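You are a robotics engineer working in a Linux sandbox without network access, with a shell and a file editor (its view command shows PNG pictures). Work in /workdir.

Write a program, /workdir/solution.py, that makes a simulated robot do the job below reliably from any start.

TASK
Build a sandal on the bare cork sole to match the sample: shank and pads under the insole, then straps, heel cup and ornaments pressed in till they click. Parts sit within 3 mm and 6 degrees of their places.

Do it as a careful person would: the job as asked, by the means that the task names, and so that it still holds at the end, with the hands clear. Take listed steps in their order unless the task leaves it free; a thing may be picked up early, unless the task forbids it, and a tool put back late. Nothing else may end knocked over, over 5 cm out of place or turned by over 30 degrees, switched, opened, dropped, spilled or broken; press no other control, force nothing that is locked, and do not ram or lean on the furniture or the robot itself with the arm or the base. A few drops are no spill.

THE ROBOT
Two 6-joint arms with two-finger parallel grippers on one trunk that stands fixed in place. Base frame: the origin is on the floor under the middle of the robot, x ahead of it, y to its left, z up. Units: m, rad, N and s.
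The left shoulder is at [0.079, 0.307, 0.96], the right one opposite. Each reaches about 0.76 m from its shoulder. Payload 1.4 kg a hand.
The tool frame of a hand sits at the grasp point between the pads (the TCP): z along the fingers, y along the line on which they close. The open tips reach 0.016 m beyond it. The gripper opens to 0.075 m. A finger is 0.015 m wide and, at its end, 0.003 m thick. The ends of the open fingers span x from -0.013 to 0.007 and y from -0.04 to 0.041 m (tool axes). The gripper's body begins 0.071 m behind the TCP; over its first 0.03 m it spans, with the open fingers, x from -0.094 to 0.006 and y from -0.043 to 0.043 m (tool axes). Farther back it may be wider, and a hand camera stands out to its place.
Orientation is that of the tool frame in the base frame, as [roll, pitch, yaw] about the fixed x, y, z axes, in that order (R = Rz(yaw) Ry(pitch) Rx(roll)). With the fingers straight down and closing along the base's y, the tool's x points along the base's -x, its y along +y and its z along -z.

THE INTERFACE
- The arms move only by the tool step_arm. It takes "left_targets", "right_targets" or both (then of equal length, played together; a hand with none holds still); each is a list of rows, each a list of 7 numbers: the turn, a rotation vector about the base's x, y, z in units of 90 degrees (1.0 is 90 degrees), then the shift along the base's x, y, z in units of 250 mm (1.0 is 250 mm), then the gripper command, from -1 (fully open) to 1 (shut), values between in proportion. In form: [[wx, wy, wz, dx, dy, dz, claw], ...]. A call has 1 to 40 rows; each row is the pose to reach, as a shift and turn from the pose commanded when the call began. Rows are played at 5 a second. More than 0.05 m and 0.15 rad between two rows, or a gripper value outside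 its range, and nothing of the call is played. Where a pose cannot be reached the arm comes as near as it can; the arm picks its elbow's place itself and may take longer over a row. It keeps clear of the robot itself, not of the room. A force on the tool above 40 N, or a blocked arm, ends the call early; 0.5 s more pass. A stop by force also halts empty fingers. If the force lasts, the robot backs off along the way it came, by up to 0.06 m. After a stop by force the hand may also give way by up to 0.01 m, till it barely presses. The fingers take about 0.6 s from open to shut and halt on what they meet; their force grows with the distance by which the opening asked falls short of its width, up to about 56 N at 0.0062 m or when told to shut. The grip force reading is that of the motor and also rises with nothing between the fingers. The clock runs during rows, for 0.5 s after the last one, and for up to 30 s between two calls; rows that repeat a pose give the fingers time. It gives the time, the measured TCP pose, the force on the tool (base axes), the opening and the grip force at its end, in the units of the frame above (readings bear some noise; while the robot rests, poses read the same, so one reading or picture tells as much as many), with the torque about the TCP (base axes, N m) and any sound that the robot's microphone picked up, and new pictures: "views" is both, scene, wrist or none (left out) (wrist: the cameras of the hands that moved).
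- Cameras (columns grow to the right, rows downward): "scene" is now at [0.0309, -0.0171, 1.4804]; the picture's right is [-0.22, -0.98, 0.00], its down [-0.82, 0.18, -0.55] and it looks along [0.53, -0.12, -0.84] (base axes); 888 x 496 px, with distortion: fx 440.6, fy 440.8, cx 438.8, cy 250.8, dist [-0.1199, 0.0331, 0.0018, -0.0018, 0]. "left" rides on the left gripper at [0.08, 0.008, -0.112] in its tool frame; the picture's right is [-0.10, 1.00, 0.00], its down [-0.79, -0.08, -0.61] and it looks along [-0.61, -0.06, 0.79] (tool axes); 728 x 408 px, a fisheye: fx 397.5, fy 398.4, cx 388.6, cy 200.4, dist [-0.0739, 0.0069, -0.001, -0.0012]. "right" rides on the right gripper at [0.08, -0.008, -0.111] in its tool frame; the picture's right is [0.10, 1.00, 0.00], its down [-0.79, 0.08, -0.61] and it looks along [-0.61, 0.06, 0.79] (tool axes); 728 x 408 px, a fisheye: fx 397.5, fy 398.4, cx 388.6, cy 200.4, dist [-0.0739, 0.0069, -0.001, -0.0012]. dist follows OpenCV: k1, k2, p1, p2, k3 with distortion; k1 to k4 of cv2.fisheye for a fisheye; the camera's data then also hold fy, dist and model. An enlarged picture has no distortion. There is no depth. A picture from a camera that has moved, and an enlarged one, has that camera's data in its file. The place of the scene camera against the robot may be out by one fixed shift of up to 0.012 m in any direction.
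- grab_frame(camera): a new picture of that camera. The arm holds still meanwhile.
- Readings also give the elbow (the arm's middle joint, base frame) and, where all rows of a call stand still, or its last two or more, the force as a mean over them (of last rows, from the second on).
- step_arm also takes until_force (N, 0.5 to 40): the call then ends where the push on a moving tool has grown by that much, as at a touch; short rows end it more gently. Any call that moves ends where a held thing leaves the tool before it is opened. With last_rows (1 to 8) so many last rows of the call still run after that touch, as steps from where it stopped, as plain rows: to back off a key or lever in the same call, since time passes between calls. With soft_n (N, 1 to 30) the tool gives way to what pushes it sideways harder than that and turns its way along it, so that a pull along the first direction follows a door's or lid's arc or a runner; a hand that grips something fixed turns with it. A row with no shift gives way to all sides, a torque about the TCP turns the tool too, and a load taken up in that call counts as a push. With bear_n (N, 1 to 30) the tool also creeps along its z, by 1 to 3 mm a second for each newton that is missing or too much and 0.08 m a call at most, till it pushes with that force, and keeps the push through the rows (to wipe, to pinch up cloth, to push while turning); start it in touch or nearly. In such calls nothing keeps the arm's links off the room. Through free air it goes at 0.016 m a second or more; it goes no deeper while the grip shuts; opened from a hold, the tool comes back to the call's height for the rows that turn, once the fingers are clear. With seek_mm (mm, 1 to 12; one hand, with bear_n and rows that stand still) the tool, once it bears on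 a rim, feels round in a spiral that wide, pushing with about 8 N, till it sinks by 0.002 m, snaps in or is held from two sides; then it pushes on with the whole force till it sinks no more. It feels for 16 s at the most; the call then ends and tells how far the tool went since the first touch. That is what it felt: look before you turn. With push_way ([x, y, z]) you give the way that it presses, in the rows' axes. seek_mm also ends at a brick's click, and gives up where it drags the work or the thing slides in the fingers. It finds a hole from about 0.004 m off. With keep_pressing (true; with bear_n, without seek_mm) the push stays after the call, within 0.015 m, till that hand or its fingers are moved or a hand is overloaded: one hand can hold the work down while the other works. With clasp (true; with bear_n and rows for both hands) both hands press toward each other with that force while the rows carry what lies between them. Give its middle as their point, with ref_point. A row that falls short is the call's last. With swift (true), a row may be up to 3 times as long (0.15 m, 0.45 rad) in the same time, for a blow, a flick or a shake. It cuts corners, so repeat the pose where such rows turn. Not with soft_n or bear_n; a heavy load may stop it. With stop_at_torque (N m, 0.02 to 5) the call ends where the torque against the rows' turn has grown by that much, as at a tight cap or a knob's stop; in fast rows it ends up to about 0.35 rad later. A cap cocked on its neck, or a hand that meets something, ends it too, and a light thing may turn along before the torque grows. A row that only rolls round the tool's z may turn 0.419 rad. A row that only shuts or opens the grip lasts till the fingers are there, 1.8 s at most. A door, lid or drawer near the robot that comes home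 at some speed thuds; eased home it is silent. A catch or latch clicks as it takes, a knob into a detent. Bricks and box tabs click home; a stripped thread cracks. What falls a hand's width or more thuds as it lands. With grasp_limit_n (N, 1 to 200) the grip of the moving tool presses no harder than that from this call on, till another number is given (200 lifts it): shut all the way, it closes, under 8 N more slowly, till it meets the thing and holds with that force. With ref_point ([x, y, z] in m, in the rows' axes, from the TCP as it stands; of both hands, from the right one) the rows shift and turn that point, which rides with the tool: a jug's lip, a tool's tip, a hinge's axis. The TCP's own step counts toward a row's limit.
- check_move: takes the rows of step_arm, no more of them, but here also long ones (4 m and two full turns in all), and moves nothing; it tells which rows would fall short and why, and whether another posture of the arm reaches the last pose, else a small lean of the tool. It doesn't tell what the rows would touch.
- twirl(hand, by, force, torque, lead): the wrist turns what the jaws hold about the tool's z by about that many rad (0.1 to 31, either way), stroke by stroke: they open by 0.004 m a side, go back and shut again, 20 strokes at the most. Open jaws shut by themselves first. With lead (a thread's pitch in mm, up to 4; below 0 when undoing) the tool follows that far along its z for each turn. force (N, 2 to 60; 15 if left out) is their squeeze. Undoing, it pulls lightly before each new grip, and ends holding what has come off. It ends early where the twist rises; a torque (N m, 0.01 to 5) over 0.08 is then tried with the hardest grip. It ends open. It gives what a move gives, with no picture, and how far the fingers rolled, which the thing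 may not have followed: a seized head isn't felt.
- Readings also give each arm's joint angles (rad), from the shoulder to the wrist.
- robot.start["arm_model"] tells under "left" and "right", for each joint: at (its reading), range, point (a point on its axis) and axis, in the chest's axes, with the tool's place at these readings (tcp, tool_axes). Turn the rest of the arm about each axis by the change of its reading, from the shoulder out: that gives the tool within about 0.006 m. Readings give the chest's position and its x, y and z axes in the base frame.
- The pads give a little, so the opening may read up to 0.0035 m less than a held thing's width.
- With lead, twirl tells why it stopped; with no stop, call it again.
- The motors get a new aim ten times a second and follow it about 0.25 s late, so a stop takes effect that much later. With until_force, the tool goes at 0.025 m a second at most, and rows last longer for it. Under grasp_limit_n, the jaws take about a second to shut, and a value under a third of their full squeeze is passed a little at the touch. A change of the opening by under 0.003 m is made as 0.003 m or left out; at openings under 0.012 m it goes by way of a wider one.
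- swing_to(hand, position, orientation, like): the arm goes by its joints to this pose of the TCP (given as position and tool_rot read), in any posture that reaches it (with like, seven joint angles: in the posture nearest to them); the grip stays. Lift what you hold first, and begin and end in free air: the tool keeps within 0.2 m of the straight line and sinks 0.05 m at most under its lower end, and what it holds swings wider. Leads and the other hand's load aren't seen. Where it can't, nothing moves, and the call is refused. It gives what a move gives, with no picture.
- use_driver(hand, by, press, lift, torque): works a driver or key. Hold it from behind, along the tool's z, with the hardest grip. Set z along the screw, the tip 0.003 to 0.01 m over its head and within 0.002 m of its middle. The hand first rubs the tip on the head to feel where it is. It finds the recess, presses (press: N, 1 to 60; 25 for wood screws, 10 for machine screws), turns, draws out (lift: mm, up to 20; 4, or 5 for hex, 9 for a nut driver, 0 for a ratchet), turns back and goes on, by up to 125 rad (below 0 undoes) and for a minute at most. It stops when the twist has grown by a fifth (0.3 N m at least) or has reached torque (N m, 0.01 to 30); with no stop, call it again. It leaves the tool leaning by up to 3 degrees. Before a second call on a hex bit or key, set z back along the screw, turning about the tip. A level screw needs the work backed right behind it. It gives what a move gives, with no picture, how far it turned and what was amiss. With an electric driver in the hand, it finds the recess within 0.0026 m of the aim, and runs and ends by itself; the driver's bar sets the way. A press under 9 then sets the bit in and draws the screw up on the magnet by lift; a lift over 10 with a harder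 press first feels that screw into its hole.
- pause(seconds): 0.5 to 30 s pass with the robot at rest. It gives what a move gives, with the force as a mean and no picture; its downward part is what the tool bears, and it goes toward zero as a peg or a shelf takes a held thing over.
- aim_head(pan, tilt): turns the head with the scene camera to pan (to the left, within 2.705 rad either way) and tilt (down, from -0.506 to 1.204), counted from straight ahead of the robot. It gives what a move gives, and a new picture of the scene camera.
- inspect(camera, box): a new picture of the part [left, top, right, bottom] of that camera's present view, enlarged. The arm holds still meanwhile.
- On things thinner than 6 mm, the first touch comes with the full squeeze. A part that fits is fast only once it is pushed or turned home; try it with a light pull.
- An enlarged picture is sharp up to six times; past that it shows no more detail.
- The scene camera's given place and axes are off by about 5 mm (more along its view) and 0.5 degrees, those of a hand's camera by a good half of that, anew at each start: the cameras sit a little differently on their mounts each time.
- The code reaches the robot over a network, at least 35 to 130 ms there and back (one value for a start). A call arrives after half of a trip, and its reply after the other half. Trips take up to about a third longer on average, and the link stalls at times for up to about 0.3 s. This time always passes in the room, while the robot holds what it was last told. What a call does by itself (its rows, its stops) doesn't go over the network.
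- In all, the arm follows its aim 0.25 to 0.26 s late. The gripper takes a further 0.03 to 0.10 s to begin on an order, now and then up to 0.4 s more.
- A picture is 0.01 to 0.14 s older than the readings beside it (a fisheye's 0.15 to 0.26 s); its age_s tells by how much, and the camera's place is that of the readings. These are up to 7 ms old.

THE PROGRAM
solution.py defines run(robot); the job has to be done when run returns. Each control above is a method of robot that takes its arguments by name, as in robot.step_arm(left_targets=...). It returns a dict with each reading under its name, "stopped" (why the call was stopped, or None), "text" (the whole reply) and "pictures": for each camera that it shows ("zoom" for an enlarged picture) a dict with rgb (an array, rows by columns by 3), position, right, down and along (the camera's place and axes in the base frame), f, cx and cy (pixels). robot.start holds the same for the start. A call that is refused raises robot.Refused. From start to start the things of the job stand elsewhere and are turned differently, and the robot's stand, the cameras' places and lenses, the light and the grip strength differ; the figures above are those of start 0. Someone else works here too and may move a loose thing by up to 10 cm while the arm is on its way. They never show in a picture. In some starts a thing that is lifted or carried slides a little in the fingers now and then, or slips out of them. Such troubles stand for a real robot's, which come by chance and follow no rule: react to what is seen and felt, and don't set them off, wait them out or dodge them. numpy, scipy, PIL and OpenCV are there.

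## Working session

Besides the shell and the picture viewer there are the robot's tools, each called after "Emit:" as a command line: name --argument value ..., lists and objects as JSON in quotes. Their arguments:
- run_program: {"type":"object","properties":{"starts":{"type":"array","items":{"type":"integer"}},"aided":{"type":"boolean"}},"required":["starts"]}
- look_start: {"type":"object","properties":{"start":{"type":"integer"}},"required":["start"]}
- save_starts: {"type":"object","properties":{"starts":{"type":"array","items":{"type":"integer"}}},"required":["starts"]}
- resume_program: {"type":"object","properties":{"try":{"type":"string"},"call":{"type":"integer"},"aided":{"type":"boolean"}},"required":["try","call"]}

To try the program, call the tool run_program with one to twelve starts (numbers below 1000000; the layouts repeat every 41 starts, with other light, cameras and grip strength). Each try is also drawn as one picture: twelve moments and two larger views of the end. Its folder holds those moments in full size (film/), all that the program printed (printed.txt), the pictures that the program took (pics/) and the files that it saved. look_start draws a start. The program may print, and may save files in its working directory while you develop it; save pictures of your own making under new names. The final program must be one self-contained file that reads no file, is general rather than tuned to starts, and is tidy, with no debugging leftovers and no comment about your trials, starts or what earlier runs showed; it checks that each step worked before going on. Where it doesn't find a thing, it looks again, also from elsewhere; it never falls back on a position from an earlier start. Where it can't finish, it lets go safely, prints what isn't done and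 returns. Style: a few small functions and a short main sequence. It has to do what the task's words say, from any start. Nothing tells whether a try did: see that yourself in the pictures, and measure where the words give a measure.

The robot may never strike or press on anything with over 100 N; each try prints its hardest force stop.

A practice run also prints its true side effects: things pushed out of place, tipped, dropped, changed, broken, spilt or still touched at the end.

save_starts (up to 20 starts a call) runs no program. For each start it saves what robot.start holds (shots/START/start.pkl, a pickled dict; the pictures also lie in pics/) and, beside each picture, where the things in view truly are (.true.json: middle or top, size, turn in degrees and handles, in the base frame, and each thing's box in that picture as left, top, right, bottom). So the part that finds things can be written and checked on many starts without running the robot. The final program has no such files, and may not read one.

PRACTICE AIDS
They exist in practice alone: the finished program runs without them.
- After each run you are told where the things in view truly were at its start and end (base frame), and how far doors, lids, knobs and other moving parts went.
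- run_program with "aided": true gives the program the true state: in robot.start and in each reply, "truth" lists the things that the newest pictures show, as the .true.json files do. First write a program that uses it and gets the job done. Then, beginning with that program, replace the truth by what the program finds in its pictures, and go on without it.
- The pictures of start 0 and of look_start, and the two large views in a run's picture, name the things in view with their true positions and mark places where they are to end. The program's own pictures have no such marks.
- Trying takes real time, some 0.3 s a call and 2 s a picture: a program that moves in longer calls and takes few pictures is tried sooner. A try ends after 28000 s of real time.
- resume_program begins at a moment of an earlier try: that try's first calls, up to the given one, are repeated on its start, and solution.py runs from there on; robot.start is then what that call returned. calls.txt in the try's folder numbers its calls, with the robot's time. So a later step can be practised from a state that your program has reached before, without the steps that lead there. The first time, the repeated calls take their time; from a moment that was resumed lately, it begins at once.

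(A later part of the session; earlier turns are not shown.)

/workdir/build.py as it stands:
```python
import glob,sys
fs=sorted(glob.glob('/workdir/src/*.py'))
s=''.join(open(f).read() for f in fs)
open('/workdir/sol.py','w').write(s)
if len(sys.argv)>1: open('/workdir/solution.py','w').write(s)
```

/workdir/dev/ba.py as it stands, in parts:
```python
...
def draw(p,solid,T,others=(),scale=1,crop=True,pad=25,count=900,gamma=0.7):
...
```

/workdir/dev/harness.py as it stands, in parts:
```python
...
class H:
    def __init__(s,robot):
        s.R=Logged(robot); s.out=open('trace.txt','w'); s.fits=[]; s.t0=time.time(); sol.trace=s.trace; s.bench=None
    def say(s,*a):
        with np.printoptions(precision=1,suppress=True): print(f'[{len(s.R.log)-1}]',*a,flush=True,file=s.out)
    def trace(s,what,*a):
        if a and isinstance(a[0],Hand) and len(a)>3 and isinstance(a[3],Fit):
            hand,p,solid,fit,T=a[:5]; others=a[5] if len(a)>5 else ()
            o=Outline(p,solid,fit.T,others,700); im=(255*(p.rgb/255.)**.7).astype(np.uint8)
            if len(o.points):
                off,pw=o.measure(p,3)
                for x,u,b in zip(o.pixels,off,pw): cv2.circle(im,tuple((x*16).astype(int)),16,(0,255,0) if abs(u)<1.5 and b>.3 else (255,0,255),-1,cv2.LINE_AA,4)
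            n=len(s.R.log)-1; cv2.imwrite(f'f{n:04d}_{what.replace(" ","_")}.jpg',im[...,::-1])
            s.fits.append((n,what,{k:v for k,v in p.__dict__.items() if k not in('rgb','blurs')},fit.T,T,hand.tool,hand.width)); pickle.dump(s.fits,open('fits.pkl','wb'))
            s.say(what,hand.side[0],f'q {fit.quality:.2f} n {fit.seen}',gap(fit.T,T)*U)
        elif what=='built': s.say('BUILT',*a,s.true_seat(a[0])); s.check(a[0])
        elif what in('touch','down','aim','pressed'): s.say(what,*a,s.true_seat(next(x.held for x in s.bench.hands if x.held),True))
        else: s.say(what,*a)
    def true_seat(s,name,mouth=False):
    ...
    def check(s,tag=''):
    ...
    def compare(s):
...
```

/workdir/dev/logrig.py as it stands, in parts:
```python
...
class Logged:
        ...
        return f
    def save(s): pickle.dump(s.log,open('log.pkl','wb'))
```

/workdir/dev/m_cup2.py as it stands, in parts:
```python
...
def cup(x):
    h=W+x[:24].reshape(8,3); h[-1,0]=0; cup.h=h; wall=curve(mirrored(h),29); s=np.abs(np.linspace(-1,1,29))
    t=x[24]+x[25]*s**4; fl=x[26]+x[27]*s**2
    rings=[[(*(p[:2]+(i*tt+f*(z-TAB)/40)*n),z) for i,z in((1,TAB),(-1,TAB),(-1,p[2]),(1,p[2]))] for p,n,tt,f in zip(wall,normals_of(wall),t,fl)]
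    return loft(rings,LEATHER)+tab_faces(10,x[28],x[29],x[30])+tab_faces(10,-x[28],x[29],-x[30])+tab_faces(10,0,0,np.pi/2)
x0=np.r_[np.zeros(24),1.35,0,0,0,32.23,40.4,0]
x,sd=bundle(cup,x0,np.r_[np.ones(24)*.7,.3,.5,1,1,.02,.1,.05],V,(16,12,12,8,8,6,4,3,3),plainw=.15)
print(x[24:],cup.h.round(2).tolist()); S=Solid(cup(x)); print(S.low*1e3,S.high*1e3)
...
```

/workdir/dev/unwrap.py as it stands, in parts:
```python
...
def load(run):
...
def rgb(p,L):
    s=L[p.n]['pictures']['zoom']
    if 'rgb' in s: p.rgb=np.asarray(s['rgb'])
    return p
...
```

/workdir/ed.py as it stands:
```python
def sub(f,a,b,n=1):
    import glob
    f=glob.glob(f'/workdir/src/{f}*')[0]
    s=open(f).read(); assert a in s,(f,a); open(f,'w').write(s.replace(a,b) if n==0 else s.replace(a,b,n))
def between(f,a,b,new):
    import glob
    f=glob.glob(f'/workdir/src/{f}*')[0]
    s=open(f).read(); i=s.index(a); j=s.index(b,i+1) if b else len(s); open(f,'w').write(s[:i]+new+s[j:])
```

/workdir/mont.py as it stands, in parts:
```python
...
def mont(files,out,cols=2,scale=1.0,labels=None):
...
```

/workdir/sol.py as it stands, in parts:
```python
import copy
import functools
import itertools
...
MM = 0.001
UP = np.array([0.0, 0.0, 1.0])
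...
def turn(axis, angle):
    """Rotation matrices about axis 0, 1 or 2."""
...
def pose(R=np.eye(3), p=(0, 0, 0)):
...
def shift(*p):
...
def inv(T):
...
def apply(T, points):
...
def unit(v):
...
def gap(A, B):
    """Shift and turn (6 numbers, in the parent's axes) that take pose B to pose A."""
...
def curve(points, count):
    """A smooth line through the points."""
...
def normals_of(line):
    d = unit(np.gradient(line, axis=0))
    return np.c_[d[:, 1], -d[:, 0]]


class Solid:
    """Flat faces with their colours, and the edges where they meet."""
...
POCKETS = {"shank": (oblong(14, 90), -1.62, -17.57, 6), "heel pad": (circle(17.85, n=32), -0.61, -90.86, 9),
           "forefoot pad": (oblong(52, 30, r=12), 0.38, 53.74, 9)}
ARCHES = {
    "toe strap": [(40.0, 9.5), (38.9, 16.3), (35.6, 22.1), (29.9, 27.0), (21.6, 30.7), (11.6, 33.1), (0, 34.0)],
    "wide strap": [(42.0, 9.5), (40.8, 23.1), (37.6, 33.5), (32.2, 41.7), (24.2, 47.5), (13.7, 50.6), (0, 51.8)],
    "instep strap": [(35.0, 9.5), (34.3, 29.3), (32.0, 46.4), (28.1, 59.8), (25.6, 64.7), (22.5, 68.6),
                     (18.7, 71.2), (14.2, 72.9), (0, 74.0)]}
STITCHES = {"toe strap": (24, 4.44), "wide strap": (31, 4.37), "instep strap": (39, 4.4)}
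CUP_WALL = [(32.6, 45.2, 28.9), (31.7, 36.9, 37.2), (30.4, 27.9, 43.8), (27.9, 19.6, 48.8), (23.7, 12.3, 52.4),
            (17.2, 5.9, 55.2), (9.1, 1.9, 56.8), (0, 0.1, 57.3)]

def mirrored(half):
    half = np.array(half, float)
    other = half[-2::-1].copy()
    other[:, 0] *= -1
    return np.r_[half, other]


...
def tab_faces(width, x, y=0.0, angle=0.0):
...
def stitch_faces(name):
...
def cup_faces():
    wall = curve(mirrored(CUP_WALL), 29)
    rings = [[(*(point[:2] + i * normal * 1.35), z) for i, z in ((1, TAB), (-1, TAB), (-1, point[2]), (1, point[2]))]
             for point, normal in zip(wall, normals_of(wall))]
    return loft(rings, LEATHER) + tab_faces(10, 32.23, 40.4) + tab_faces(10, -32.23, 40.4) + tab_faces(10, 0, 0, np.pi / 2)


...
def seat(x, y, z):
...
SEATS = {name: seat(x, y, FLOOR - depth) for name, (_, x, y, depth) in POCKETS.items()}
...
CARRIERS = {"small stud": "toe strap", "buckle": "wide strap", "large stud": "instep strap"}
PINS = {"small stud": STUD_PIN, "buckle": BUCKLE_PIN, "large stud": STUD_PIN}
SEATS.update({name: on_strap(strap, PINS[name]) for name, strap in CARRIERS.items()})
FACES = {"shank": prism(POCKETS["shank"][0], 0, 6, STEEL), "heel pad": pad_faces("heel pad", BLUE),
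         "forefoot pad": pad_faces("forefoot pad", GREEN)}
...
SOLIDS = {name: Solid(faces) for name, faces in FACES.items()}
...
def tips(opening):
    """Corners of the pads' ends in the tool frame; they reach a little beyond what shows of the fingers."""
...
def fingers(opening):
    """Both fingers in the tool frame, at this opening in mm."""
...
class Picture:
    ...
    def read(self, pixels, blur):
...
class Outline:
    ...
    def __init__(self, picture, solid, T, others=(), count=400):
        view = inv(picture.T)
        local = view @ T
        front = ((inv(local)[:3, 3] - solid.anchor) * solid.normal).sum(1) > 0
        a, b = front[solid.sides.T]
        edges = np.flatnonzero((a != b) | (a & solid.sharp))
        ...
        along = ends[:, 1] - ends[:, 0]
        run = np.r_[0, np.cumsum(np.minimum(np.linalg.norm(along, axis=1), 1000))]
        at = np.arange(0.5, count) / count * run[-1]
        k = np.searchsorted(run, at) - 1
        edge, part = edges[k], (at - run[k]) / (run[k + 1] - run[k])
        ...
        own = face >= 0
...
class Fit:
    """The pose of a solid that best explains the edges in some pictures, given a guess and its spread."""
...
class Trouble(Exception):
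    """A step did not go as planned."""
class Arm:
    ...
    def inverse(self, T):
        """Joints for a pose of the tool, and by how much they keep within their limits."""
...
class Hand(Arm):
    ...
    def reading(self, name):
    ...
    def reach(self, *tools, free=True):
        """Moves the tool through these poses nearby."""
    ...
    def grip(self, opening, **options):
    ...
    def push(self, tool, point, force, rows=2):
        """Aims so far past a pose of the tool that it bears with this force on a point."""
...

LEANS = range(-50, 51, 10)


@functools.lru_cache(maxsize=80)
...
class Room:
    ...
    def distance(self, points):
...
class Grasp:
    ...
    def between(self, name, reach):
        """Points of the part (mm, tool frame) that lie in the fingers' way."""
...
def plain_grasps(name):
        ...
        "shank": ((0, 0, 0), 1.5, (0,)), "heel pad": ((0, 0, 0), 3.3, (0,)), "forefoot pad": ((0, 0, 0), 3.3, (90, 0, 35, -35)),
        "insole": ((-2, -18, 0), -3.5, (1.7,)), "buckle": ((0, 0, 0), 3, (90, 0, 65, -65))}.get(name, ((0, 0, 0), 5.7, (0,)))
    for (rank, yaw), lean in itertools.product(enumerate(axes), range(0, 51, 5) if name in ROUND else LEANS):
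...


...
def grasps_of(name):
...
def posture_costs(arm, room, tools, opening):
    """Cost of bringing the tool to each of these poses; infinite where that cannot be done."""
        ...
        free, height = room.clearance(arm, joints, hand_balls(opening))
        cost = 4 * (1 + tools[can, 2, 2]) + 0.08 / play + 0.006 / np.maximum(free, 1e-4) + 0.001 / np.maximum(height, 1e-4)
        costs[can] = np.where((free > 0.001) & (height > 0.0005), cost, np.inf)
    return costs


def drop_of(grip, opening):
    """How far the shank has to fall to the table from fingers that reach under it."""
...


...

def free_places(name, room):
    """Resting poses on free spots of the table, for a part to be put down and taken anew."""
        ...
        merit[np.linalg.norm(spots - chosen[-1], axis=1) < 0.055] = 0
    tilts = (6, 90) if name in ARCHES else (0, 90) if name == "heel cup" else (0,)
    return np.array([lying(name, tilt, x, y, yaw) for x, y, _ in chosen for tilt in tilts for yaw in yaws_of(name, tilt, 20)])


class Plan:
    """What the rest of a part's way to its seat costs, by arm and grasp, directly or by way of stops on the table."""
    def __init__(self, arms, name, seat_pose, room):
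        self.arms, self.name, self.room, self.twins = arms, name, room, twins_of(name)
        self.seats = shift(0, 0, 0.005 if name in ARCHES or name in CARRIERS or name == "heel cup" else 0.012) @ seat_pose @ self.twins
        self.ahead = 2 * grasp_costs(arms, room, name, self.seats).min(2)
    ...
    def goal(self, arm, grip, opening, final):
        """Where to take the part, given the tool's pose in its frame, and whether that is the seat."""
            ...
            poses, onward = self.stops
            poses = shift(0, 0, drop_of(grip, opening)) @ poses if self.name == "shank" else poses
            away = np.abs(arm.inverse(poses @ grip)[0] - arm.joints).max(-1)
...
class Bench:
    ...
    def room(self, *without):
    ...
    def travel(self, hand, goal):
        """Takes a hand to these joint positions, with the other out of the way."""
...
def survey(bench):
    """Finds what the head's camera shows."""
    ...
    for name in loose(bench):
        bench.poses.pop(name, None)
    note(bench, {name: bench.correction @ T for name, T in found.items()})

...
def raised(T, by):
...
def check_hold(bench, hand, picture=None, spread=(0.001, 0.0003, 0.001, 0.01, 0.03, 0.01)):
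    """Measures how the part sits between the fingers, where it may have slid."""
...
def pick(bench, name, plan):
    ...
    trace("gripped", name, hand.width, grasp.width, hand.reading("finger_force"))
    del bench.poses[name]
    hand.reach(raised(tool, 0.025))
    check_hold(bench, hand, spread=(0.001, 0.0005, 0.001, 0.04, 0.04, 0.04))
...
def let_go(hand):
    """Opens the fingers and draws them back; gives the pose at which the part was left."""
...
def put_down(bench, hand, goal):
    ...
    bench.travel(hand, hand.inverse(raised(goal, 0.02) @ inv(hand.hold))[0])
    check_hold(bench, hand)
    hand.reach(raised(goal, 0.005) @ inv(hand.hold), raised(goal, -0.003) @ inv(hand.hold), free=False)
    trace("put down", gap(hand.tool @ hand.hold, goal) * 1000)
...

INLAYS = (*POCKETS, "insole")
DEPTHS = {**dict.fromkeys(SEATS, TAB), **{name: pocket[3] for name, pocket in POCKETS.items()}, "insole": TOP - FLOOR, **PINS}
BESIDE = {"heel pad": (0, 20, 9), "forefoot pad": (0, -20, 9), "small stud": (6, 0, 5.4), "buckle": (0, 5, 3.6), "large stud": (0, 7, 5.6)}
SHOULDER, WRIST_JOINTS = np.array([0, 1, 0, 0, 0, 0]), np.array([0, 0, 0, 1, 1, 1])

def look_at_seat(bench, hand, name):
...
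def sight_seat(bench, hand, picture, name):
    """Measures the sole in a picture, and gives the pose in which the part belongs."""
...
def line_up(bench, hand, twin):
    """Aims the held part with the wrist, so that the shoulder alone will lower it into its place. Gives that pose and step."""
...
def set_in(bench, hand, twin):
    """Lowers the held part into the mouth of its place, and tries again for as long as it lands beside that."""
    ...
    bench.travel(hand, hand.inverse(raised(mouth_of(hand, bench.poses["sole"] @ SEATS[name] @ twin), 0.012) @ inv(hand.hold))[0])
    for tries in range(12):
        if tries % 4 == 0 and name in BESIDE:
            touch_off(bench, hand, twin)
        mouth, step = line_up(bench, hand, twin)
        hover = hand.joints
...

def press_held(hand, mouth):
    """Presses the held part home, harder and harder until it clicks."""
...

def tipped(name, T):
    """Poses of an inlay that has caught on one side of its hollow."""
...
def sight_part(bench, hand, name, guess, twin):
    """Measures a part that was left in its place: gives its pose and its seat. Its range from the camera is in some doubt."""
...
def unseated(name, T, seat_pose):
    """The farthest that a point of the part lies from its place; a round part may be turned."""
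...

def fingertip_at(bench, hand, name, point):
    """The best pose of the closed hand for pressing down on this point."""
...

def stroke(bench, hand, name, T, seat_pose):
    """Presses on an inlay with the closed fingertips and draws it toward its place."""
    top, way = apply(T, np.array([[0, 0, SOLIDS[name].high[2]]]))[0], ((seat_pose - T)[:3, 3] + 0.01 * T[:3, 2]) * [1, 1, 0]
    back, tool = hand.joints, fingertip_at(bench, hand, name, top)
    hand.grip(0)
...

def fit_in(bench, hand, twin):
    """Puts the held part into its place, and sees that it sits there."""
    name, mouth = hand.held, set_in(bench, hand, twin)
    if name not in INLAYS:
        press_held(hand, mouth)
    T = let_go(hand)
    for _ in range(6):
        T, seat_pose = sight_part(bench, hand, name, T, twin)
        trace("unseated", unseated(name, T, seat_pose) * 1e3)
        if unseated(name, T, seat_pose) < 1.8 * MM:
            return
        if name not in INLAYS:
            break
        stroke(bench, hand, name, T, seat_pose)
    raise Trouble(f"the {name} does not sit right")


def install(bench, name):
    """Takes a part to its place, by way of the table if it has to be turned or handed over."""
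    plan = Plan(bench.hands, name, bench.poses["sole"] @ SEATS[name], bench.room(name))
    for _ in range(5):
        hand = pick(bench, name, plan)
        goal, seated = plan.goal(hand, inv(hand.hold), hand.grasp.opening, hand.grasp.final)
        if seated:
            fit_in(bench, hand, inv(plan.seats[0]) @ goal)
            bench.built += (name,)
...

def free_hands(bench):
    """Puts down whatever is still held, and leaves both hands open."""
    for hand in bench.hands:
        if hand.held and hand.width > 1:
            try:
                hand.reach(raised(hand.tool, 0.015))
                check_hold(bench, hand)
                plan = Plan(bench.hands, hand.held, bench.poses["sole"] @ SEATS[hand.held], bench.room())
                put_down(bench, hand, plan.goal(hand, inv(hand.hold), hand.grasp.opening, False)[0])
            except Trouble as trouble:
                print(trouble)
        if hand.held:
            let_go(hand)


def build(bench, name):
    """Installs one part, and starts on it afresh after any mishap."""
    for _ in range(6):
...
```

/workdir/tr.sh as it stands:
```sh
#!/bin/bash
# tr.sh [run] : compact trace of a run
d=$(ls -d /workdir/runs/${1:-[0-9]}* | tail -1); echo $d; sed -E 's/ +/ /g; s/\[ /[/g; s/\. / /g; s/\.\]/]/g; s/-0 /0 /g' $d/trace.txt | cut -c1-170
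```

View /workdir/v/m.png

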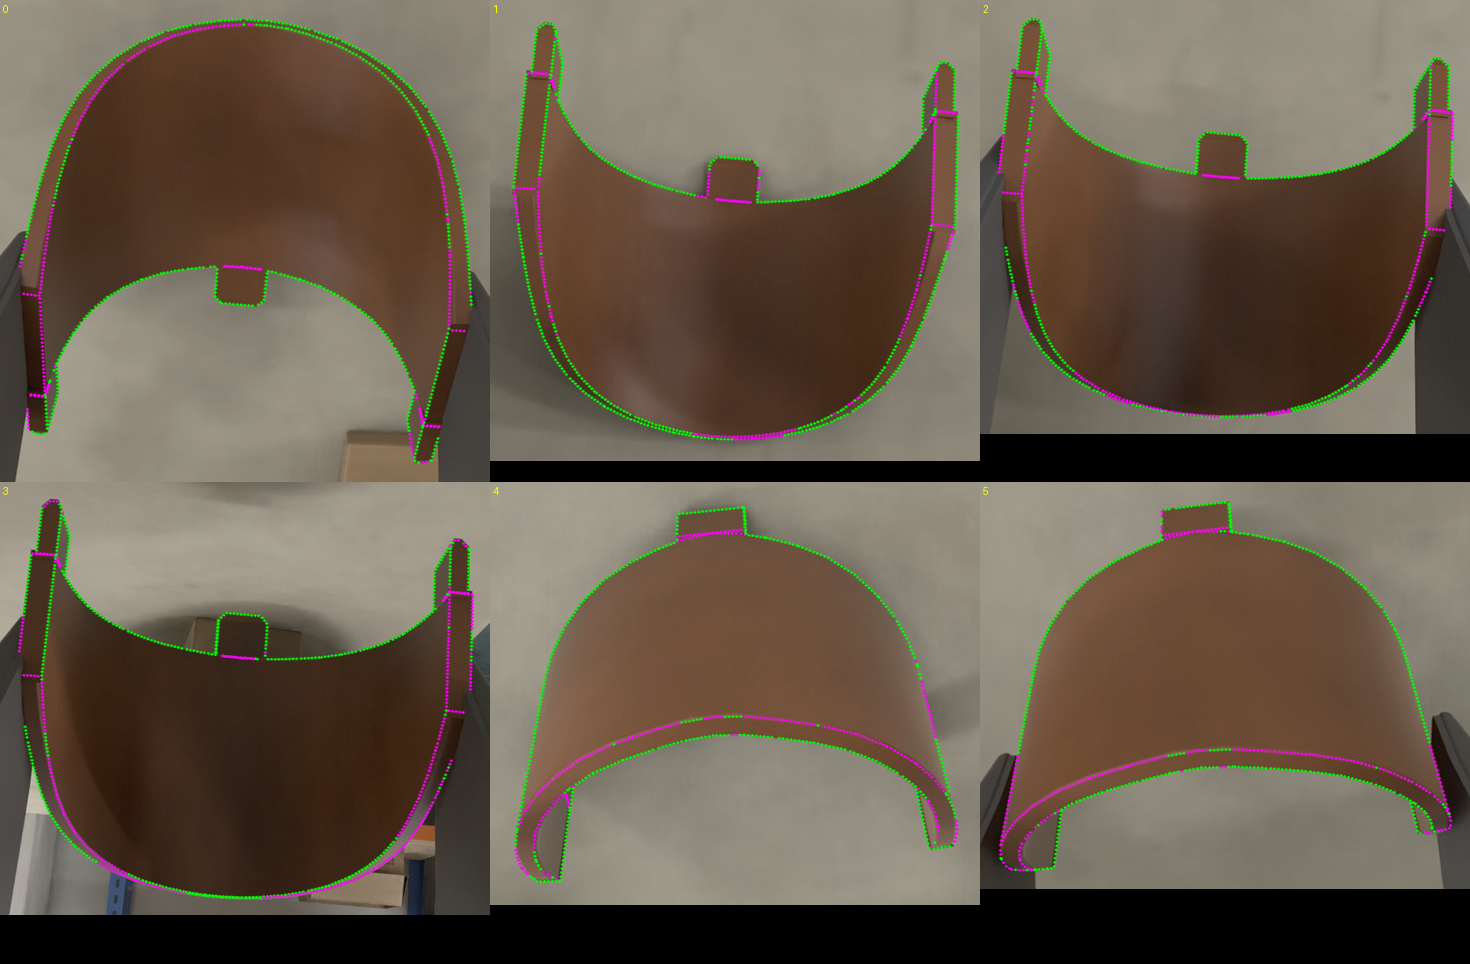

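```bash
cd /workdir/dev && sed -i 's/zip(wall,normals_of(wall),t,fl)/zip(wall,normals_of(wall[:,:2]),t,fl)/; s/np.ones(24)\*.7,.3,.5,1,1,/np.ones(24)*.7,.3,.01,.01,.01,/; s/1.35,0,0,0,32.23/1.5,0,0,0,32.23/' m_cup2.py && python3 m_cup2.py | tail -15 | head -4; python3 - <<'E'
import sys; sys.path[:0]=['/workdir','/workdir/dev']
from ba import *
import unwrap
F,L=unwrap.load('041'); name='instep strap'
V=[(unwrap.rgb(p,L),T,[(fingers(round(w,1)),tool)],n) for n,what,p,T,G,tool,w in F if what.endswith(name) and 104<n<126]
import sol
for count in (36,37,38,39,40,41):
  for pitch in (4.3,4.35,4.4,4.45,4.5):
    sol.STITCHES[name]=(count,pitch); S=Solid(FACES[name]+stitch_faces(name))
    print(count,pitch,np.round([Fit([(p,o)],S,T,[.001]*3+[.01]*3,(5,3,3),count=900).quality for p,T,o,n in V[-4:]],2),end=' | ')
  print()
line=curve(mirrored(ARCHES[name]),400); line+=1.55*normals_of(line); print(np.linalg.norm(np.diff(line,axis=0),axis=1).sum())
E
```

```text
reach 3 inl/rms [0.912 0.242] dx 0.039
[0.94 0.98 0.94 0.93 0.94 0.88 0.83 0.76 0.91 0.97 0.94]
[ 1.371  0.013  0.     0.002 32.19  40.636  0.007] [[32.73, 46.96, 27.68], [31.87, 37.07, 37.0], [30.46, 27.76, 43.68], [28.01, 19.38, 48.64], [23.34, 11.6, 52.58], [16.23, 5.1, 55.38], [7.42, 1.27, 56.9], [0.0, -0.12, 57.25]]
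[-34.101  -1.5     0.   ] [34.101 47.089 57.244]
36 4.3 [0.88 0.69 0.62 0.57] | 36 4.35 [0.81 0.68 0.65 0.54] | 36 4.4 [0.85 0.72 0.7  0.59] | 36 4.45 [0.86 0.7  0.71 0.58] | 36 4.5 [0.84 0.7  0.68 0.57] | 
37 4.3 [0.91 0.75 0.76 0.65] | 37 4.35 [0.89 0.73 0.73 0.61] | 37 4.4 [0.86 0.72 0.7  0.59] | 37 4.45 [0.83 0.7  0.66 0.58] | 37 4.5 [0.83 0.71 0.67 0.58] | 
38 4.3 [0.87 0.67 0.61 0.53] | 38 4.35 [0.79 0.67 0.63 0.51] | 38 4.4 [0.84 0.69 0.69 0.57] | 38 4.45 [0.83 0.69 0.68 0.56] | 38 4.5 [0.83 0.69 0.67 0.55] | 
39 4.3 [0.9  0.76 0.75 0.63] | 39 4.35 [0.87 0.72 0.72 0.61] | 39 4.4 [0.84 0.7  0.68 0.57] | 39 4.45 [0.84 0.67 0.66 0.54] | 39 4.5 [0.83 0.69 0.67 0.56] | 
40 4.3 [0.86 0.67 0.6  0.51] | 40 4.35 [0.78 0.65 0.62 0.49] | 40 4.4 [0.83 0.68 0.68 0.57] | 40 4.45 [0.82 0.68 0.66 0.54] | 40 4.5 [0.83 0.67 0.66 0.56] | 
41 4.3 [0.89 0.74 0.73 0.63] | 41 4.35 [0.86 0.71 0.69 0.6 ] | 41 4.4 [0.84 0.7  0.67 0.57] | 41 4.45 [0.84 0.67 0.66 0.54] | 41 4.5 [0.83 0.69 0.67 0.56] | 
175.43825860306669
```

```bash
cd /workdir && python3 - <<'E'
from ed import *
between('20','CUP_WALL =','def mirrored','''CUP_WALL = [(32.7, 46.9, 27.7), (31.9, 37.1, 37.0), (30.5, 27.8, 43.7), (28.0, 19.4, 48.6), (23.3, 11.6, 52.6),
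            (16.2, 5.1, 55.4), (7.4, 1.3, 56.9), (0, -0.1, 57.3)]


''')
sub('20','i * normal * 1.35','i * normal * 1.37')
sub('20','tab_faces(10, 32.23, 40.4) + tab_faces(10, -32.23, 40.4)','tab_faces(10, 32.23, 40.5) + tab_faces(10, -32.23, 40.5)')
sub('10','d = unit(np.gradient(line, axis=0))','d = unit(np.gradient(line[:, :2], axis=0))')
E
python3 build.py; cd dev; python3 - <<'E'
import sys; sys.path[:0]=['/workdir','/workdir/dev']
from ba import *
import unwrap
F,L=unwrap.load('041'); name='instep strap'
V=[(unwrap.rgb(p,L),T,[(fingers(round(w,1)),tool)],n) for n,what,p,T,G,tool,w in F if what.endswith(name) and 104<n<126]
import sol
for count in (37,39,41):
  for pitch in (4.15,4.2,4.23,4.26,4.29,4.32):
    sol.STITCHES[name]=(count,pitch); S=Solid(FACES[name]+stitch_faces(name))
    print(count,pitch,np.round([Fit([(p,o)],S,T,[.001]*3+[.01]*3,(5,3,3),count=900).quality for p,T,o,n in V[-3:]],2),end=' | ')
  print()
sol.STITCHES[name]=(39,4.27); S=Solid(FACES[name]+stitch_faces(name))
mont([draw(p,S,Fit([(p,o)],S,T,[.001]*3+[.01]*3,(5,3,3),count=900).T,o,scale=500,count=500) for p,T,o,n in V[-3:]],'/workdir/v/m.png',3,1)
E
```

```text
37 4.15 [0.61 0.62 0.49] | 37 4.2 [0.63 0.67 0.47] | 37 4.23 [0.89 0.86 0.79] | 37 4.26 [0.82 0.81 0.7 ] | 37 4.29 [0.77 0.77 0.65] | 37 4.32 [0.75 0.74 0.65] | 
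39 4.15 [0.61 0.61 0.49] | 39 4.2 [0.62 0.64 0.5 ] | 39 4.23 [0.87 0.86 0.78] | 39 4.26 [0.84 0.8  0.7 ] | 39 4.29 [0.77 0.76 0.64] | 39 4.32 [0.74 0.74 0.62] | 
41 4.15 [0.59 0.61 0.47] | 41 4.2 [0.62 0.63 0.47] | 41 4.23 [0.86 0.86 0.76] | 41 4.26 [0.78 0.78 0.68] | 41 4.29 [0.75 0.75 0.62] | 41 4.32 [0.73 0.71 0.62] | 
```

View /workdir/v/m.png

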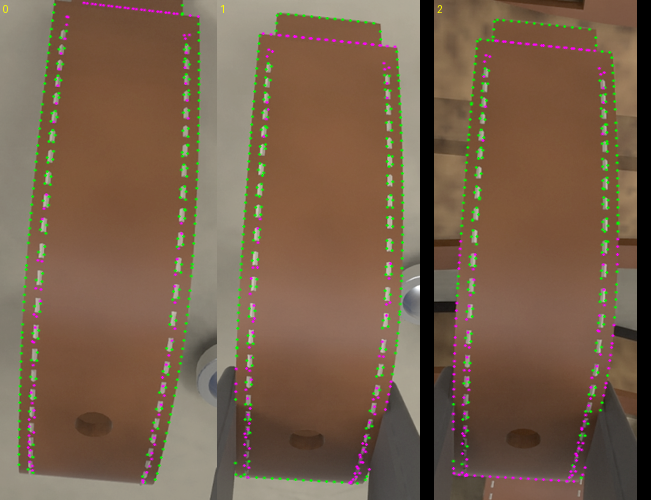

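```bash
cd /workdir && python3 - <<'E'
from ed import *
sub('30','''        run = np.r_[0, np.cumsum(np.minimum(np.linalg.norm(along, axis=1), 1000))]
        at = np.arange(0.5, count) / count * run[-1]
''','''        shown = np.linalg.norm(np.diff(np.clip(ends, 0, picture.size), axis=1)[:, 0], axis=1) > 0
        shown &= ((ends.max(1) > 0) & (ends.min(1) < picture.size)).all(1)
        run = np.r_[0, np.cumsum(np.minimum(np.linalg.norm(along, axis=1), 1000) * shown + 1e-9)]
        at = (np.arange(count) + (0.5 + 0.618 * np.arange(count)) % 1) / count * run[-1]
''')
sub('30','''        shown = np.linalg.norm(np.diff(np.clip(ends, 0, picture.size), axis=1)[:, 0], axis=1) > 0
        shown &= (''','''        shown = (''')
sub('30','k = np.searchsorted(run, at) - 1','k = np.maximum(np.searchsorted(run, at) - 1, 0)')
E
python3 build.py; cd dev; python3 - <<'E'
import sys; sys.path[:0]=['/workdir','/workdir/dev']
from ba import *
import unwrap
F,L=unwrap.load('041'); name='instep strap'
V=[(unwrap.rgb(p,L),T,[(fingers(round(w,1)),tool)],n) for n,what,p,T,G,tool,w in F if what.endswith(name) and 104<n<126]
import sol
for count in (37,):
  for pitch in (4.15,4.18,4.2,4.21,4.22,4.23,4.24,4.26,4.29):
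    sol.STITCHES[name]=(count,pitch); S=Solid(FACES[name]+stitch_faces(name))
    fs=[Fit([(p,o)],S,T,[.001]*3+[.01]*3,(12,8,5,3,3),count=900) for p,T,o,n in V[-3:]]
    print(count,pitch,np.round([f.quality for f in fs],2),(gap(fs[1].T,V[-2][1])*[1e3,1e3,1e3,57,57,57]).round(1))
E
```

```text
37 4.15 [0.87 0.81 0.72] [ 0.4 -0.4 -0.3 -0.8 -0.9  0.1]
37 4.18 [0.9  0.85 0.77] [ 0.3 -0.3 -0.2 -0.6 -0.7  0.1]
37 4.2 [0.9  0.85 0.78] [ 0.3 -0.2 -0.2 -0.5 -0.6  0.1]
37 4.21 [0.89 0.86 0.8 ] [ 0.3 -0.2 -0.3 -0.5 -0.5  0.1]
37 4.22 [0.87 0.85 0.8 ] [ 0.3 -0.2 -0.2 -0.4 -0.5  0. ]
37 4.23 [0.89 0.86 0.79] [ 0.2 -0.2 -0.2 -0.4 -0.4  0. ]
37 4.24 [0.87 0.87 0.79] [ 0.2 -0.1 -0.2 -0.3 -0.4  0. ]
37 4.26 [0.87 0.82 0.71] [ 0.  -0.1 -0.  -0.1 -0.2 -0. ]
37 4.29 [0.8  0.77 0.68] [-0.1  0.   0.   0.1  0.2 -0. ]
```

```bash
cd /workdir && python3 - <<'E'
from ed import *
sub('20','(39, 4.4)','(37, 4.22)')
# sight line cost, general drop
sub('60','''        cost = 4 * (1 + tools[can, 2, 2]) + 0.08 / play + 0.006 / np.maximum(free, 1e-4) + 0.001 / np.maximum(height, 1e-4)
''','''        cost = 4 * (1 + tools[can, 2, 2]) + 0.08 / play + 0.006 / np.maximum(free, 1e-4) + 0.001 / np.maximum(height, 1e-4)
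        cost += 3 * np.clip(1 - room.distance(apply(tools[can], SIGHT_LINE)).min(1) / 0.035, 0, 1)
''')
sub('60','LEANS = range(-50, 51, 10)\n','LEANS = range(-50, 51, 10)\nSIGHT_LINE = np.linspace((80, 0, -112), (45, 0, -35), 4) * MM\n')
between('60','def drop_of','def free_places','''def drop_of(name, grip, opening):
    """The lift that keeps the fingers off the table when they put down a flat part that they reach under."""
    return shift(0, 0, 0 if name in UPPERS else max(0, 0.0015 - apply(grip, tips(opening))[:, 2].min()))


def grasp_costs(arms, room, name, poses, dropped=False):
    """Costs by arm, grasp and pose of the part."""
    lifts = [drop_of(name, g.T, g.opening) if dropped and name == "shank" else np.eye(4) for g in grasps_of(name)]
    return np.array([[g.cost + posture_costs(arm, room, lift @ poses @ g.T, g.opening) for g, lift in zip(grasps_of(name), lifts)]
                     for arm in arms])


''')
sub('60','''poses = shift(0, 0, drop_of(grip, opening)) @ poses if self.name == "shank" else poses''','''poses = drop_of(self.name, grip, opening) @ poses''')
sub('60','''0.005 if name in ARCHES or name in CARRIERS or name == "heel cup" else 0.012''','''0.012 if name in INLAYS else 0.005''')
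sub('60','''tilts = (6, 90) if name in ARCHES else (0, 90) if name == "heel cup" else (0,)''','''tilts = (6, 90) if name in ARCHES else (0, 90) if name in UPPERS else (0,)''')
sub('60','((0, 0, 0), 3, (90, 0, 65, -65))'[1:],'(0, 0, 0), 3.2, (90, 0, 65, -65))')
sub('60','((0, 0, 0), 5.7, (0,))','((0, 0, 0), 6.8, (0,))')
sub('20','PINS = {','INLAYS, UPPERS = (*POCKETS, "insole"), (*ARCHES, "heel cup")\nPINS = {')
sub('85','INLAYS = (*POCKETS, "insole")\n','')
sub('85','SHOULDER, WRIST_JOINTS','''SEARCH = [(0, 0), (0, 0), (1, 0), (-1, 0), (0, 0), (0, 1), (0, -1), (1.8, 0), (0, 0), (-1.8, 0), (0, 1.8), (0, -1.8)]
FORCES = (12, 19, 24, 28, 32, 35)
SHOULDER, WRIST_JOINTS''')
sub('85','''    for tries in range(12):
        if tries % 4''','''    for tries, (x, y) in enumerate(SEARCH):
        if tries % 4''')
sub('85','mouth, step = line_up(bench, hand, twin)','mouth, step = line_up(bench, hand, twin if name in INLAYS else twin @ seat(x, y, 0))')
between('85','def press_held','def tipped','''def bear_down(hand, tool, point, forces):
    """Presses on a point, harder and harder until there is a click."""
    before = hand.rig.snaps
    for force in forces:
        hand.push(tool, point, -force * UP, 3)
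        trace("pressed", force, gap(hand.tool, tool) * [1e3, 1e3, 1e3, 57, 57, 57], hand.reading("ft_force"), hand.rig.snaps - before)
        if hand.rig.snaps > before:
            break
    hand.push(tool, point, -2 * UP, 3)


''')
between('85','def fingertip_at','def stroke','''def fingertip_at(bench, hand, name, point, edge):
    """The best pose of the closed hand for pressing down on a point, so many mm toward the lower edge of its end."""
    turns = [turn(2, yaw) @ turn(1, np.pi + lean) for yaw in np.radians(range(0, 360, 15)) for lean in np.radians(range(-45, 46, 5))]
    tools = np.array([pose(R, point - R @ [-edge * MM * np.clip(5 * R[2, 0], -1, 1), 0, 17.2 * MM]) for R in turns])
    costs = posture_costs(hand, bench.room(name), raised(tools, 0.012), 0) + 2 * np.abs(tools[:, 2, 0])
    costs += 0.5 * np.abs(hand.inverse(tools)[0] - hand.joints).max(1)
    if np.isinf(costs.min()):
        raise Trouble("there is no room for a fingertip")
    return tools[costs.argmin()]


def press_home(bench, hand, name):
    """Presses on the top of a part with the closed fingertips."""
    top = shift(0, 0, SOLIDS[name].high[2])
    point = (bench.poses["sole"] @ SEATS[name] @ top)[:3, 3]
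    tool, hand.opening = shift(-point) @ fingertip_at(bench, hand, name, point, 4.5), 0
    bench.travel(hand, hand.inverse(shift(point + 0.014 * UP) @ tool)[0])
    point = (sight_seat(bench, hand, look_at_seat(bench, hand, name), name) @ top)[:3, 3]
    tool = shift(point) @ tool
    hand.reach(raised(tool, 0.006))
    trace("over", gap(hand.tool, tool) * 1e3, tool[2, :3])
    hand.reach(raised(tool, -0.002), free=False)
    bear_down(hand, tool, point, FORCES)
    hand.reach(raised(tool, 0.01), raised(tool, 0.025))


''')
sub('85','back, tool = hand.joints, fingertip_at(bench, hand, name, top)','back, tool = hand.joints, fingertip_at(bench, hand, name, top, 7.7)')
between('85','def fit_in','def install','''def fit_in(bench, hand, twin):
    """Puts the held part into its place, and sees that it sits there and, unless it is an inlay, has clicked."""
    name, snaps = hand.held, bench.rig.snaps
    mouth = set_in(bench, hand, twin)
    if name not in INLAYS and bench.rig.snaps == snaps:
        hand.grip(0, grasp_limit_n=50) if name in CARRIERS else None
        bear_down(hand, raised(mouth, -DEPTHS[name] * MM) @ inv(hand.hold), mouth[:3, 3], (8,) if name == "heel cup" else FORCES[:4])
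    T = let_go(hand)
    for _ in range(6 if name in INLAYS else 4):
        if name not in INLAYS and bench.rig.snaps > snaps:
            return
        T, seat_pose = sight_part(bench, hand, name, T, twin)
        trace("unseated", unseated(name, T, seat_pose) * 1e3)
        if name in INLAYS and unseated(name, T, seat_pose) < 1.8 * MM:
            return
        if name in INLAYS:
            stroke(bench, hand, name, T, seat_pose)
        elif unseated(name, T, seat_pose) < 0.008:
            press_home(bench, hand, name)
        else:
            break
    raise Trouble(f"the {name} does not sit right")


''')
sub('85','''            del bench.poses[name]
            trace("built"''','''            bench.poses.pop(name, None)
            trace("built"''')
between('90','def free_hands','def build','''def free_hands(bench):
    """Puts down whatever is still held."""
    for hand in bench.hands:
        if hand.held and hand.width > 1:
            try:
                hand.reach(raised(hand.tool, 0.015))
                survey(bench)
                bench.poses.pop(hand.held, None)
                plan = Plan(bench.hands, hand.held, bench.poses["sole"] @ SEATS[hand.held], bench.room())
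                put_down(bench, hand, plan.goal(hand, inv(hand.hold), hand.grasp.opening, False)[0])
            except Trouble as trouble:
                print(trouble)
        if hand.held:
            let_go(hand)


''')
sub('80','''    check_hold(bench, hand)
    hand.reach(raised(goal, 0.005)''','''    with contextlib.suppress(Trouble):
        check_hold(bench, hand)
    hand.reach(raised(goal, 0.005)''')
sub('10','import copy\n','import contextlib\nimport copy\n')
E
python3 build.py; python3 - <<'E'
import re
s=open('/workdir/dev/harness.py').read()
s=s.replace("elif what in('touch','down','aim','pressed'): s.say(what,*a,s.true_seat(next(x.held for x in s.bench.hands if x.held),True))",
"elif what in('touch','down','aim','pressed'): s.say(what,*a,s.true_seat(s.current,what!='pressed'))\n        elif what=='gripped': s.current=a[0]; s.say(what,*a)")
s=s.replace("s.bench=None\n","s.bench=None; s.current=None\n")
s+='''
def full(robot):
    h=H(robot); B=sol.Bench
    def bench(r): h.bench=B(r); return h.bench
    sol.Bench=bench; cal=sol.calibrate
    def calibrate(b): cal(b); h.compare(); h.check('calibrated')
    sol.calibrate=calibrate
    try: sol.run(h.R)
    finally:
        for n in SEATS: h.say('END',n,h.true_seat(n))
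        h.say('WALL',round(time.time()-h.t0)); h.R.save()
'''
open('/workdir/dev/harness.py','w').write(s)
s=open('/workdir/dev/logrig.py').read()
s=s.replace("    def save(s): pickle.dump(s.log,open('log.pkl','wb'))","""    def save(s):
        import cv2
        for e in s.log:
            if e.get('pictures'): e['pictures']={k:dict(v,rgb=None,jpg=cv2.imencode('.jpg',np.asarray(v['rgb']),[1,97,cv2.IMWRITE_JPEG_SAMPLING_FACTOR,cv2.IMWRITE_JPEG_SAMPLING_FACTOR_444])[1]) for k,v in e['pictures'].items()}
        pickle.dump(s.log,open('log.pkl','wb'))""")
open('/workdir/dev/logrig.py','w').write(s)
s=open('/workdir/dev/unwrap.py').read()
s=s.replace("    if 'rgb' in s: p.rgb=np.asarray(s['rgb'])","    p.rgb=cv2.imdecode(s['jpg'],1) if 'jpg' in s else np.asarray(s['rgb'])")
open('/workdir/dev/unwrap.py','w').write(s)
E
cat > solution.py <<'E'
import sys; sys.path[:0]=['/workdir','/workdir/dev']
from harness import full
def run(robot): full(robot)
E
df -h /workdir | tail -1; du -sh runs; du -sh runs/041_start1/*  | sort -h | tail -4
```

```text
/dev/vda        252G  4.9G   77G   6% /
2.9G	runs
1.8M	runs/041_start1/state97.pkl
2.4M	runs/041_start1/film
124M	runs/041_start1/pics
342M	runs/041_start1/log.pkl
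```

Emit:
run_program --starts '[0,2]' --aided true

```text
start 0: the program crashed; ended at 374 s after 177 calls; force stops 0; side effects: none; picture: runs/043_start0/film.png
truly, at the start (base frame, m): cork sole middle [0.569, -0.141, 0.757], turned -180.0 degrees; shoe shank middle [0.586, 0.181, 0.755], turned -157.0 degrees; heel pad middle [0.698, 0.248, 0.744], turned 167.0 degrees; forefoot pad middle [0.513, 0.262, 0.744], turned -31.0 degrees; leather insole middle [0.44, 0.148, 0.756], turned 174.0 degrees; heel cup middle [0.467, -0.15, 0.763], turned 0.0 degrees; toe strap middle [0.549, -0.358, 0.749], turned 146.0 degrees; wide strap middle [0.453, -0.045, 0.757], turned -147.0 degrees; instep strap middle [0.441, -0.559, 0.753], turned 77.0 degrees; small dome stud middle [0.449, -0.228, 0.747], turned 29.0 degrees; sandal buckle middle [0.673, -0.518, 0.762], turned 172.0 degrees; large dome stud middle [0.617, -0.432, 0.747], turned -72.0 degrees; shank block middle [0.586, 0.181, 0.746], turned -67.0 degrees
truly, at the end (base frame, m): cork sole middle [0.569, -0.141, 0.757], turned 180.0 degrees; shoe shank middle [0.571, -0.124, 0.768], turned 0.0 degrees; heel pad middle [0.57, -0.051, 0.766], turned 148.0 degrees; forefoot pad middle [0.568, -0.195, 0.766], turned 0.0 degrees; leather insole middle [0.44, 0.148, 0.756], turned 174.0 degrees; heel cup middle [0.467, -0.15, 0.763], turned 0.0 degrees; toe strap middle [0.549, -0.358, 0.749], turned 146.0 degrees; wide strap middle [0.453, -0.045, 0.757], turned -147.0 degrees; instep strap middle [0.441, -0.559, 0.753], turned 77.0 degrees; small dome stud middle [0.449, -0.228, 0.747], turned 29.0 degrees; sandal buckle middle [0.673, -0.518, 0.762], turned 172.0 degrees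; large dome stud middle [0.617, -0.432, 0.747], turned -72.0 degrees; finished sandal middle [0.712, -0.136, 0.795], turned -173.0 degrees; sample sign middle [0.74, -0.355, 0.765], turned -90.0 degrees; ornament stand middle [0.636, -0.513, 0.749], turned -98.0 degrees; shank block middle [0.586, 0.181, 0.746], turned -67.0 degrees
Traceback (most recent call last):
  File "solution.py", line 3, in run
    def run(robot): full(robot)
                    ~~~~^^^^^^^
  File "/workdir/dev/harness.py", line 62, in full
    try: sol.run(h.R)
         ~~~~~~~^^^^^
  File "/workdir/sol.py", line 1785, in run
    build(bench, name)
    ~~~~~^^^^^^^^^^^^^
  File "/workdir/sol.py", line 1768, in build
    return install(bench, name)
  File "/workdir/sol.py", line 1724, in install
    hand = pick(bench, name, plan)
  File "/workdir/sol.py", line 1452, in pick
    hand, grasp, tool = approach(bench, name, plan)
                        ~~~~~~~~^^^^^^^^^^^^^^^^^^^
  File "/workdir/sol.py", line 1413, in approach
    hand, grasp, tool = plan.choose(bench.poses[name], bench.room(name), habit)
                        ~~~~~~~~~~~^^^^^^^^^^^^^^^^^^^^^^^^^^^^^^^^^^^^^^^^^^^^
  File "/workdir/sol.py", line 1142, in choose
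    self.stops
  File "/workdir/sol.py", line 1128, in stops
    poses = (places[:, None] @ twins).reshape(-1, 4, 4)
             ~~~~~~~~~~~~~~~~^~~~~~~
ValueError: matmul: Input operand 1 has a mismatch in its core dimension 0, with gufunc signature (n?,k),(k,m?)->(n?,m?) (size 4 is different from 1)

start 2: the program ran to its end; ended at 1056 s after 597 calls; force stops 0; side effects: none; picture: runs/043_start2/film.png
truly, at the start (base frame, m): cork sole middle [0.478, -0.024, 0.757], turned 179.0 degrees; shoe shank middle [0.438, 0.174, 0.755], turned -159.0 degrees; heel pad middle [0.45, 0.319, 0.744], turned 146.0 degrees; forefoot pad middle [0.529, 0.254, 0.744], turned 40.0 degrees; leather insole middle [0.325, 0.26, 0.756], turned -180.0 degrees; heel cup middle [0.606, -0.389, 0.763], turned -66.0 degrees; toe strap middle [0.359, -0.134, 0.749], turned -34.0 degrees; wide strap middle [0.354, 0.066, 0.757], turned -39.0 degrees; instep strap middle [0.413, -0.44, 0.753], turned 21.0 degrees; small dome stud middle [0.468, -0.43, 0.747], turned -154.0 degrees; sandal buckle middle [0.52, -0.277, 0.762], turned 153.0 degrees; large dome stud middle [0.315, -0.318, 0.747], turned -25.0 degrees; shank block middle [0.438, 0.174, 0.746], turned -69.0 degrees; insole rest middle [0.325, 0.262, 0.747], turned -90.0 degrees; ornament stand middle [0.486, -0.26, 0.749], turned -117.0 degrees; finished sandal middle [0.617, -0.002, 0.795], turned 179.0 degrees
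truly, at the end (base frame, m): cork sole middle [0.477, -0.025, 0.757], turned 179.0 degrees; shoe shank middle [0.479, -0.008, 0.768], turned 179.0 degrees; heel pad middle [0.48, 0.065, 0.766], turned -114.0 degrees; leather insole middle [0.477, -0.024, 0.773], turned 179.0 degrees; heel cup middle [0.48, 0.075, 0.795], turned 178.0 degrees; toe strap middle [0.473, -0.098, 0.782], turned -1.0 degrees; wide strap middle [0.478, -0.055, 0.791], turned -2.0 degrees; instep strap middle [0.48, -0.003, 0.802], turned 178.0 degrees; small dome stud middle [0.468, -0.43, 0.747], turned -154.0 degrees; sandal buckle middle [0.52, -0.277, 0.762], turned 153.0 degrees; large dome stud middle [0.315, -0.318, 0.747], turned -25.0 degrees; insole rest middle [0.325, 0.262, 0.747], turned -90.0 degrees
forefoot pad: the forefoot pad cannot be lined up
heel cup: the heel cup does not sit right
heel cup: the heel cup is not where it was
heel cup: the heel cup is not where it was
heel cup: the heel cup is not where it was
heel cup: the heel cup is not where it was
heel cup: the heel cup is not where it was
Stopped: the heel cup could not be fitted. Not fitted: heel cup, small stud, buckle, large stud.
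```

```bash
cd /workdir; ./tr.sh 043_start0 | grep -E "BUILT|CHECK|TROUBLE|WALL|resid|unseated|stroke" | cut -c1-110 | head -20;  ./tr.sh 043_start2 | grep -E "BUILT|CHECK|TROUBLE|WALL|resid|unseated" | cut -c1-110 | head -50
```

```text
[51] residuals [0.6 0.7 0.7 0.6 0.5 0.5]
[51] CHECKPOINT calibrated t 137.1 wall 95
[95] unseated 0.8261527909398998
[95] BUILT shank TRUE [0.4 -0.2 -0.1] yaw 0.0 tilt 0
[95] CHECKPOINT shank t 218.5 wall 151
[128] unseated 11.16086260767375
[132] stroke 0.8 [-6 4.9 -6.8]
[136] unseated 0.5881062678509136
[136] BUILT heel pad TRUE [0.4 -0.5 -0.6] yaw -32.0 tilt 0
[136] CHECKPOINT heel pad t 297.2 wall 209
[177] unseated 1.1119068897241757
[177] BUILT forefoot pad TRUE [-0.6 0.1 -0.6] yaw 0.0 tilt 0
[177] CHECKPOINT forefoot pad t 374.4 wall 266
[177] WALL 266
[51] residuals [1.2 1 0.8 0.7 0.6 0.9]
[51] CHECKPOINT calibrated t 125.2 wall 88
[72] unseated 0.4611745789546327
[72] BUILT shank TRUE [0.1 -0.1 -0.1] yaw 0.0 tilt 0
[72] CHECKPOINT shank t 164.7 wall 115
[101] unseated 3.8349028425781286
[110] unseated 0.777412599358465
[110] BUILT heel pad TRUE [0.8 -1.4 -0.6] yaw 67.0 tilt 0
[110] CHECKPOINT heel pad t 230.0 wall 174
[170] TROUBLE the forefoot pad cannot be lined up
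[231] unseated 1.2133187307866573
[231] BUILT forefoot pad TRUE [0.2 1.1 -0.6] yaw 0.0 tilt 0
[231] CHECKPOINT forefoot pad t 407.3 wall 345
[265] unseated 5.473173973734693
[279] unseated 4.600162669102445
[292] unseated 1.0370239649866424
[292] BUILT insole TRUE [0 1 -0.1] yaw 1.0 tilt 0
[292] CHECKPOINT insole t 525.3 wall 427
[332] BUILT toe strap TRUE [0 0.1 -0.2] yaw 1.0 tilt 0
[332] CHECKPOINT toe strap t 602.3 wall 486
[382] BUILT wide strap TRUE [-0.6 0.1 -0.1] yaw 0.0 tilt 0
[382] CHECKPOINT wide strap t 688.3 wall 556
[424] BUILT instep strap TRUE [0.2 0 -0.2] yaw 0.0 tilt 0
[424] CHECKPOINT instep strap t 772.6 wall 626
[469] unseated 0.6925142271677078
[482] unseated 0.7988941006210243
[495] unseated 0.6059034647504413
[508] unseated 0.8935042065887978
[520] TROUBLE the heel cup does not sit right
[535] TROUBLE the heel cup is not where it was
[550] TROUBLE the heel cup is not where it was
[565] TROUBLE the heel cup is not where it was
[580] TROUBLE the heel cup is not where it was
[595] TROUBLE the heel cup is not where it was
[597] WALL 857
```

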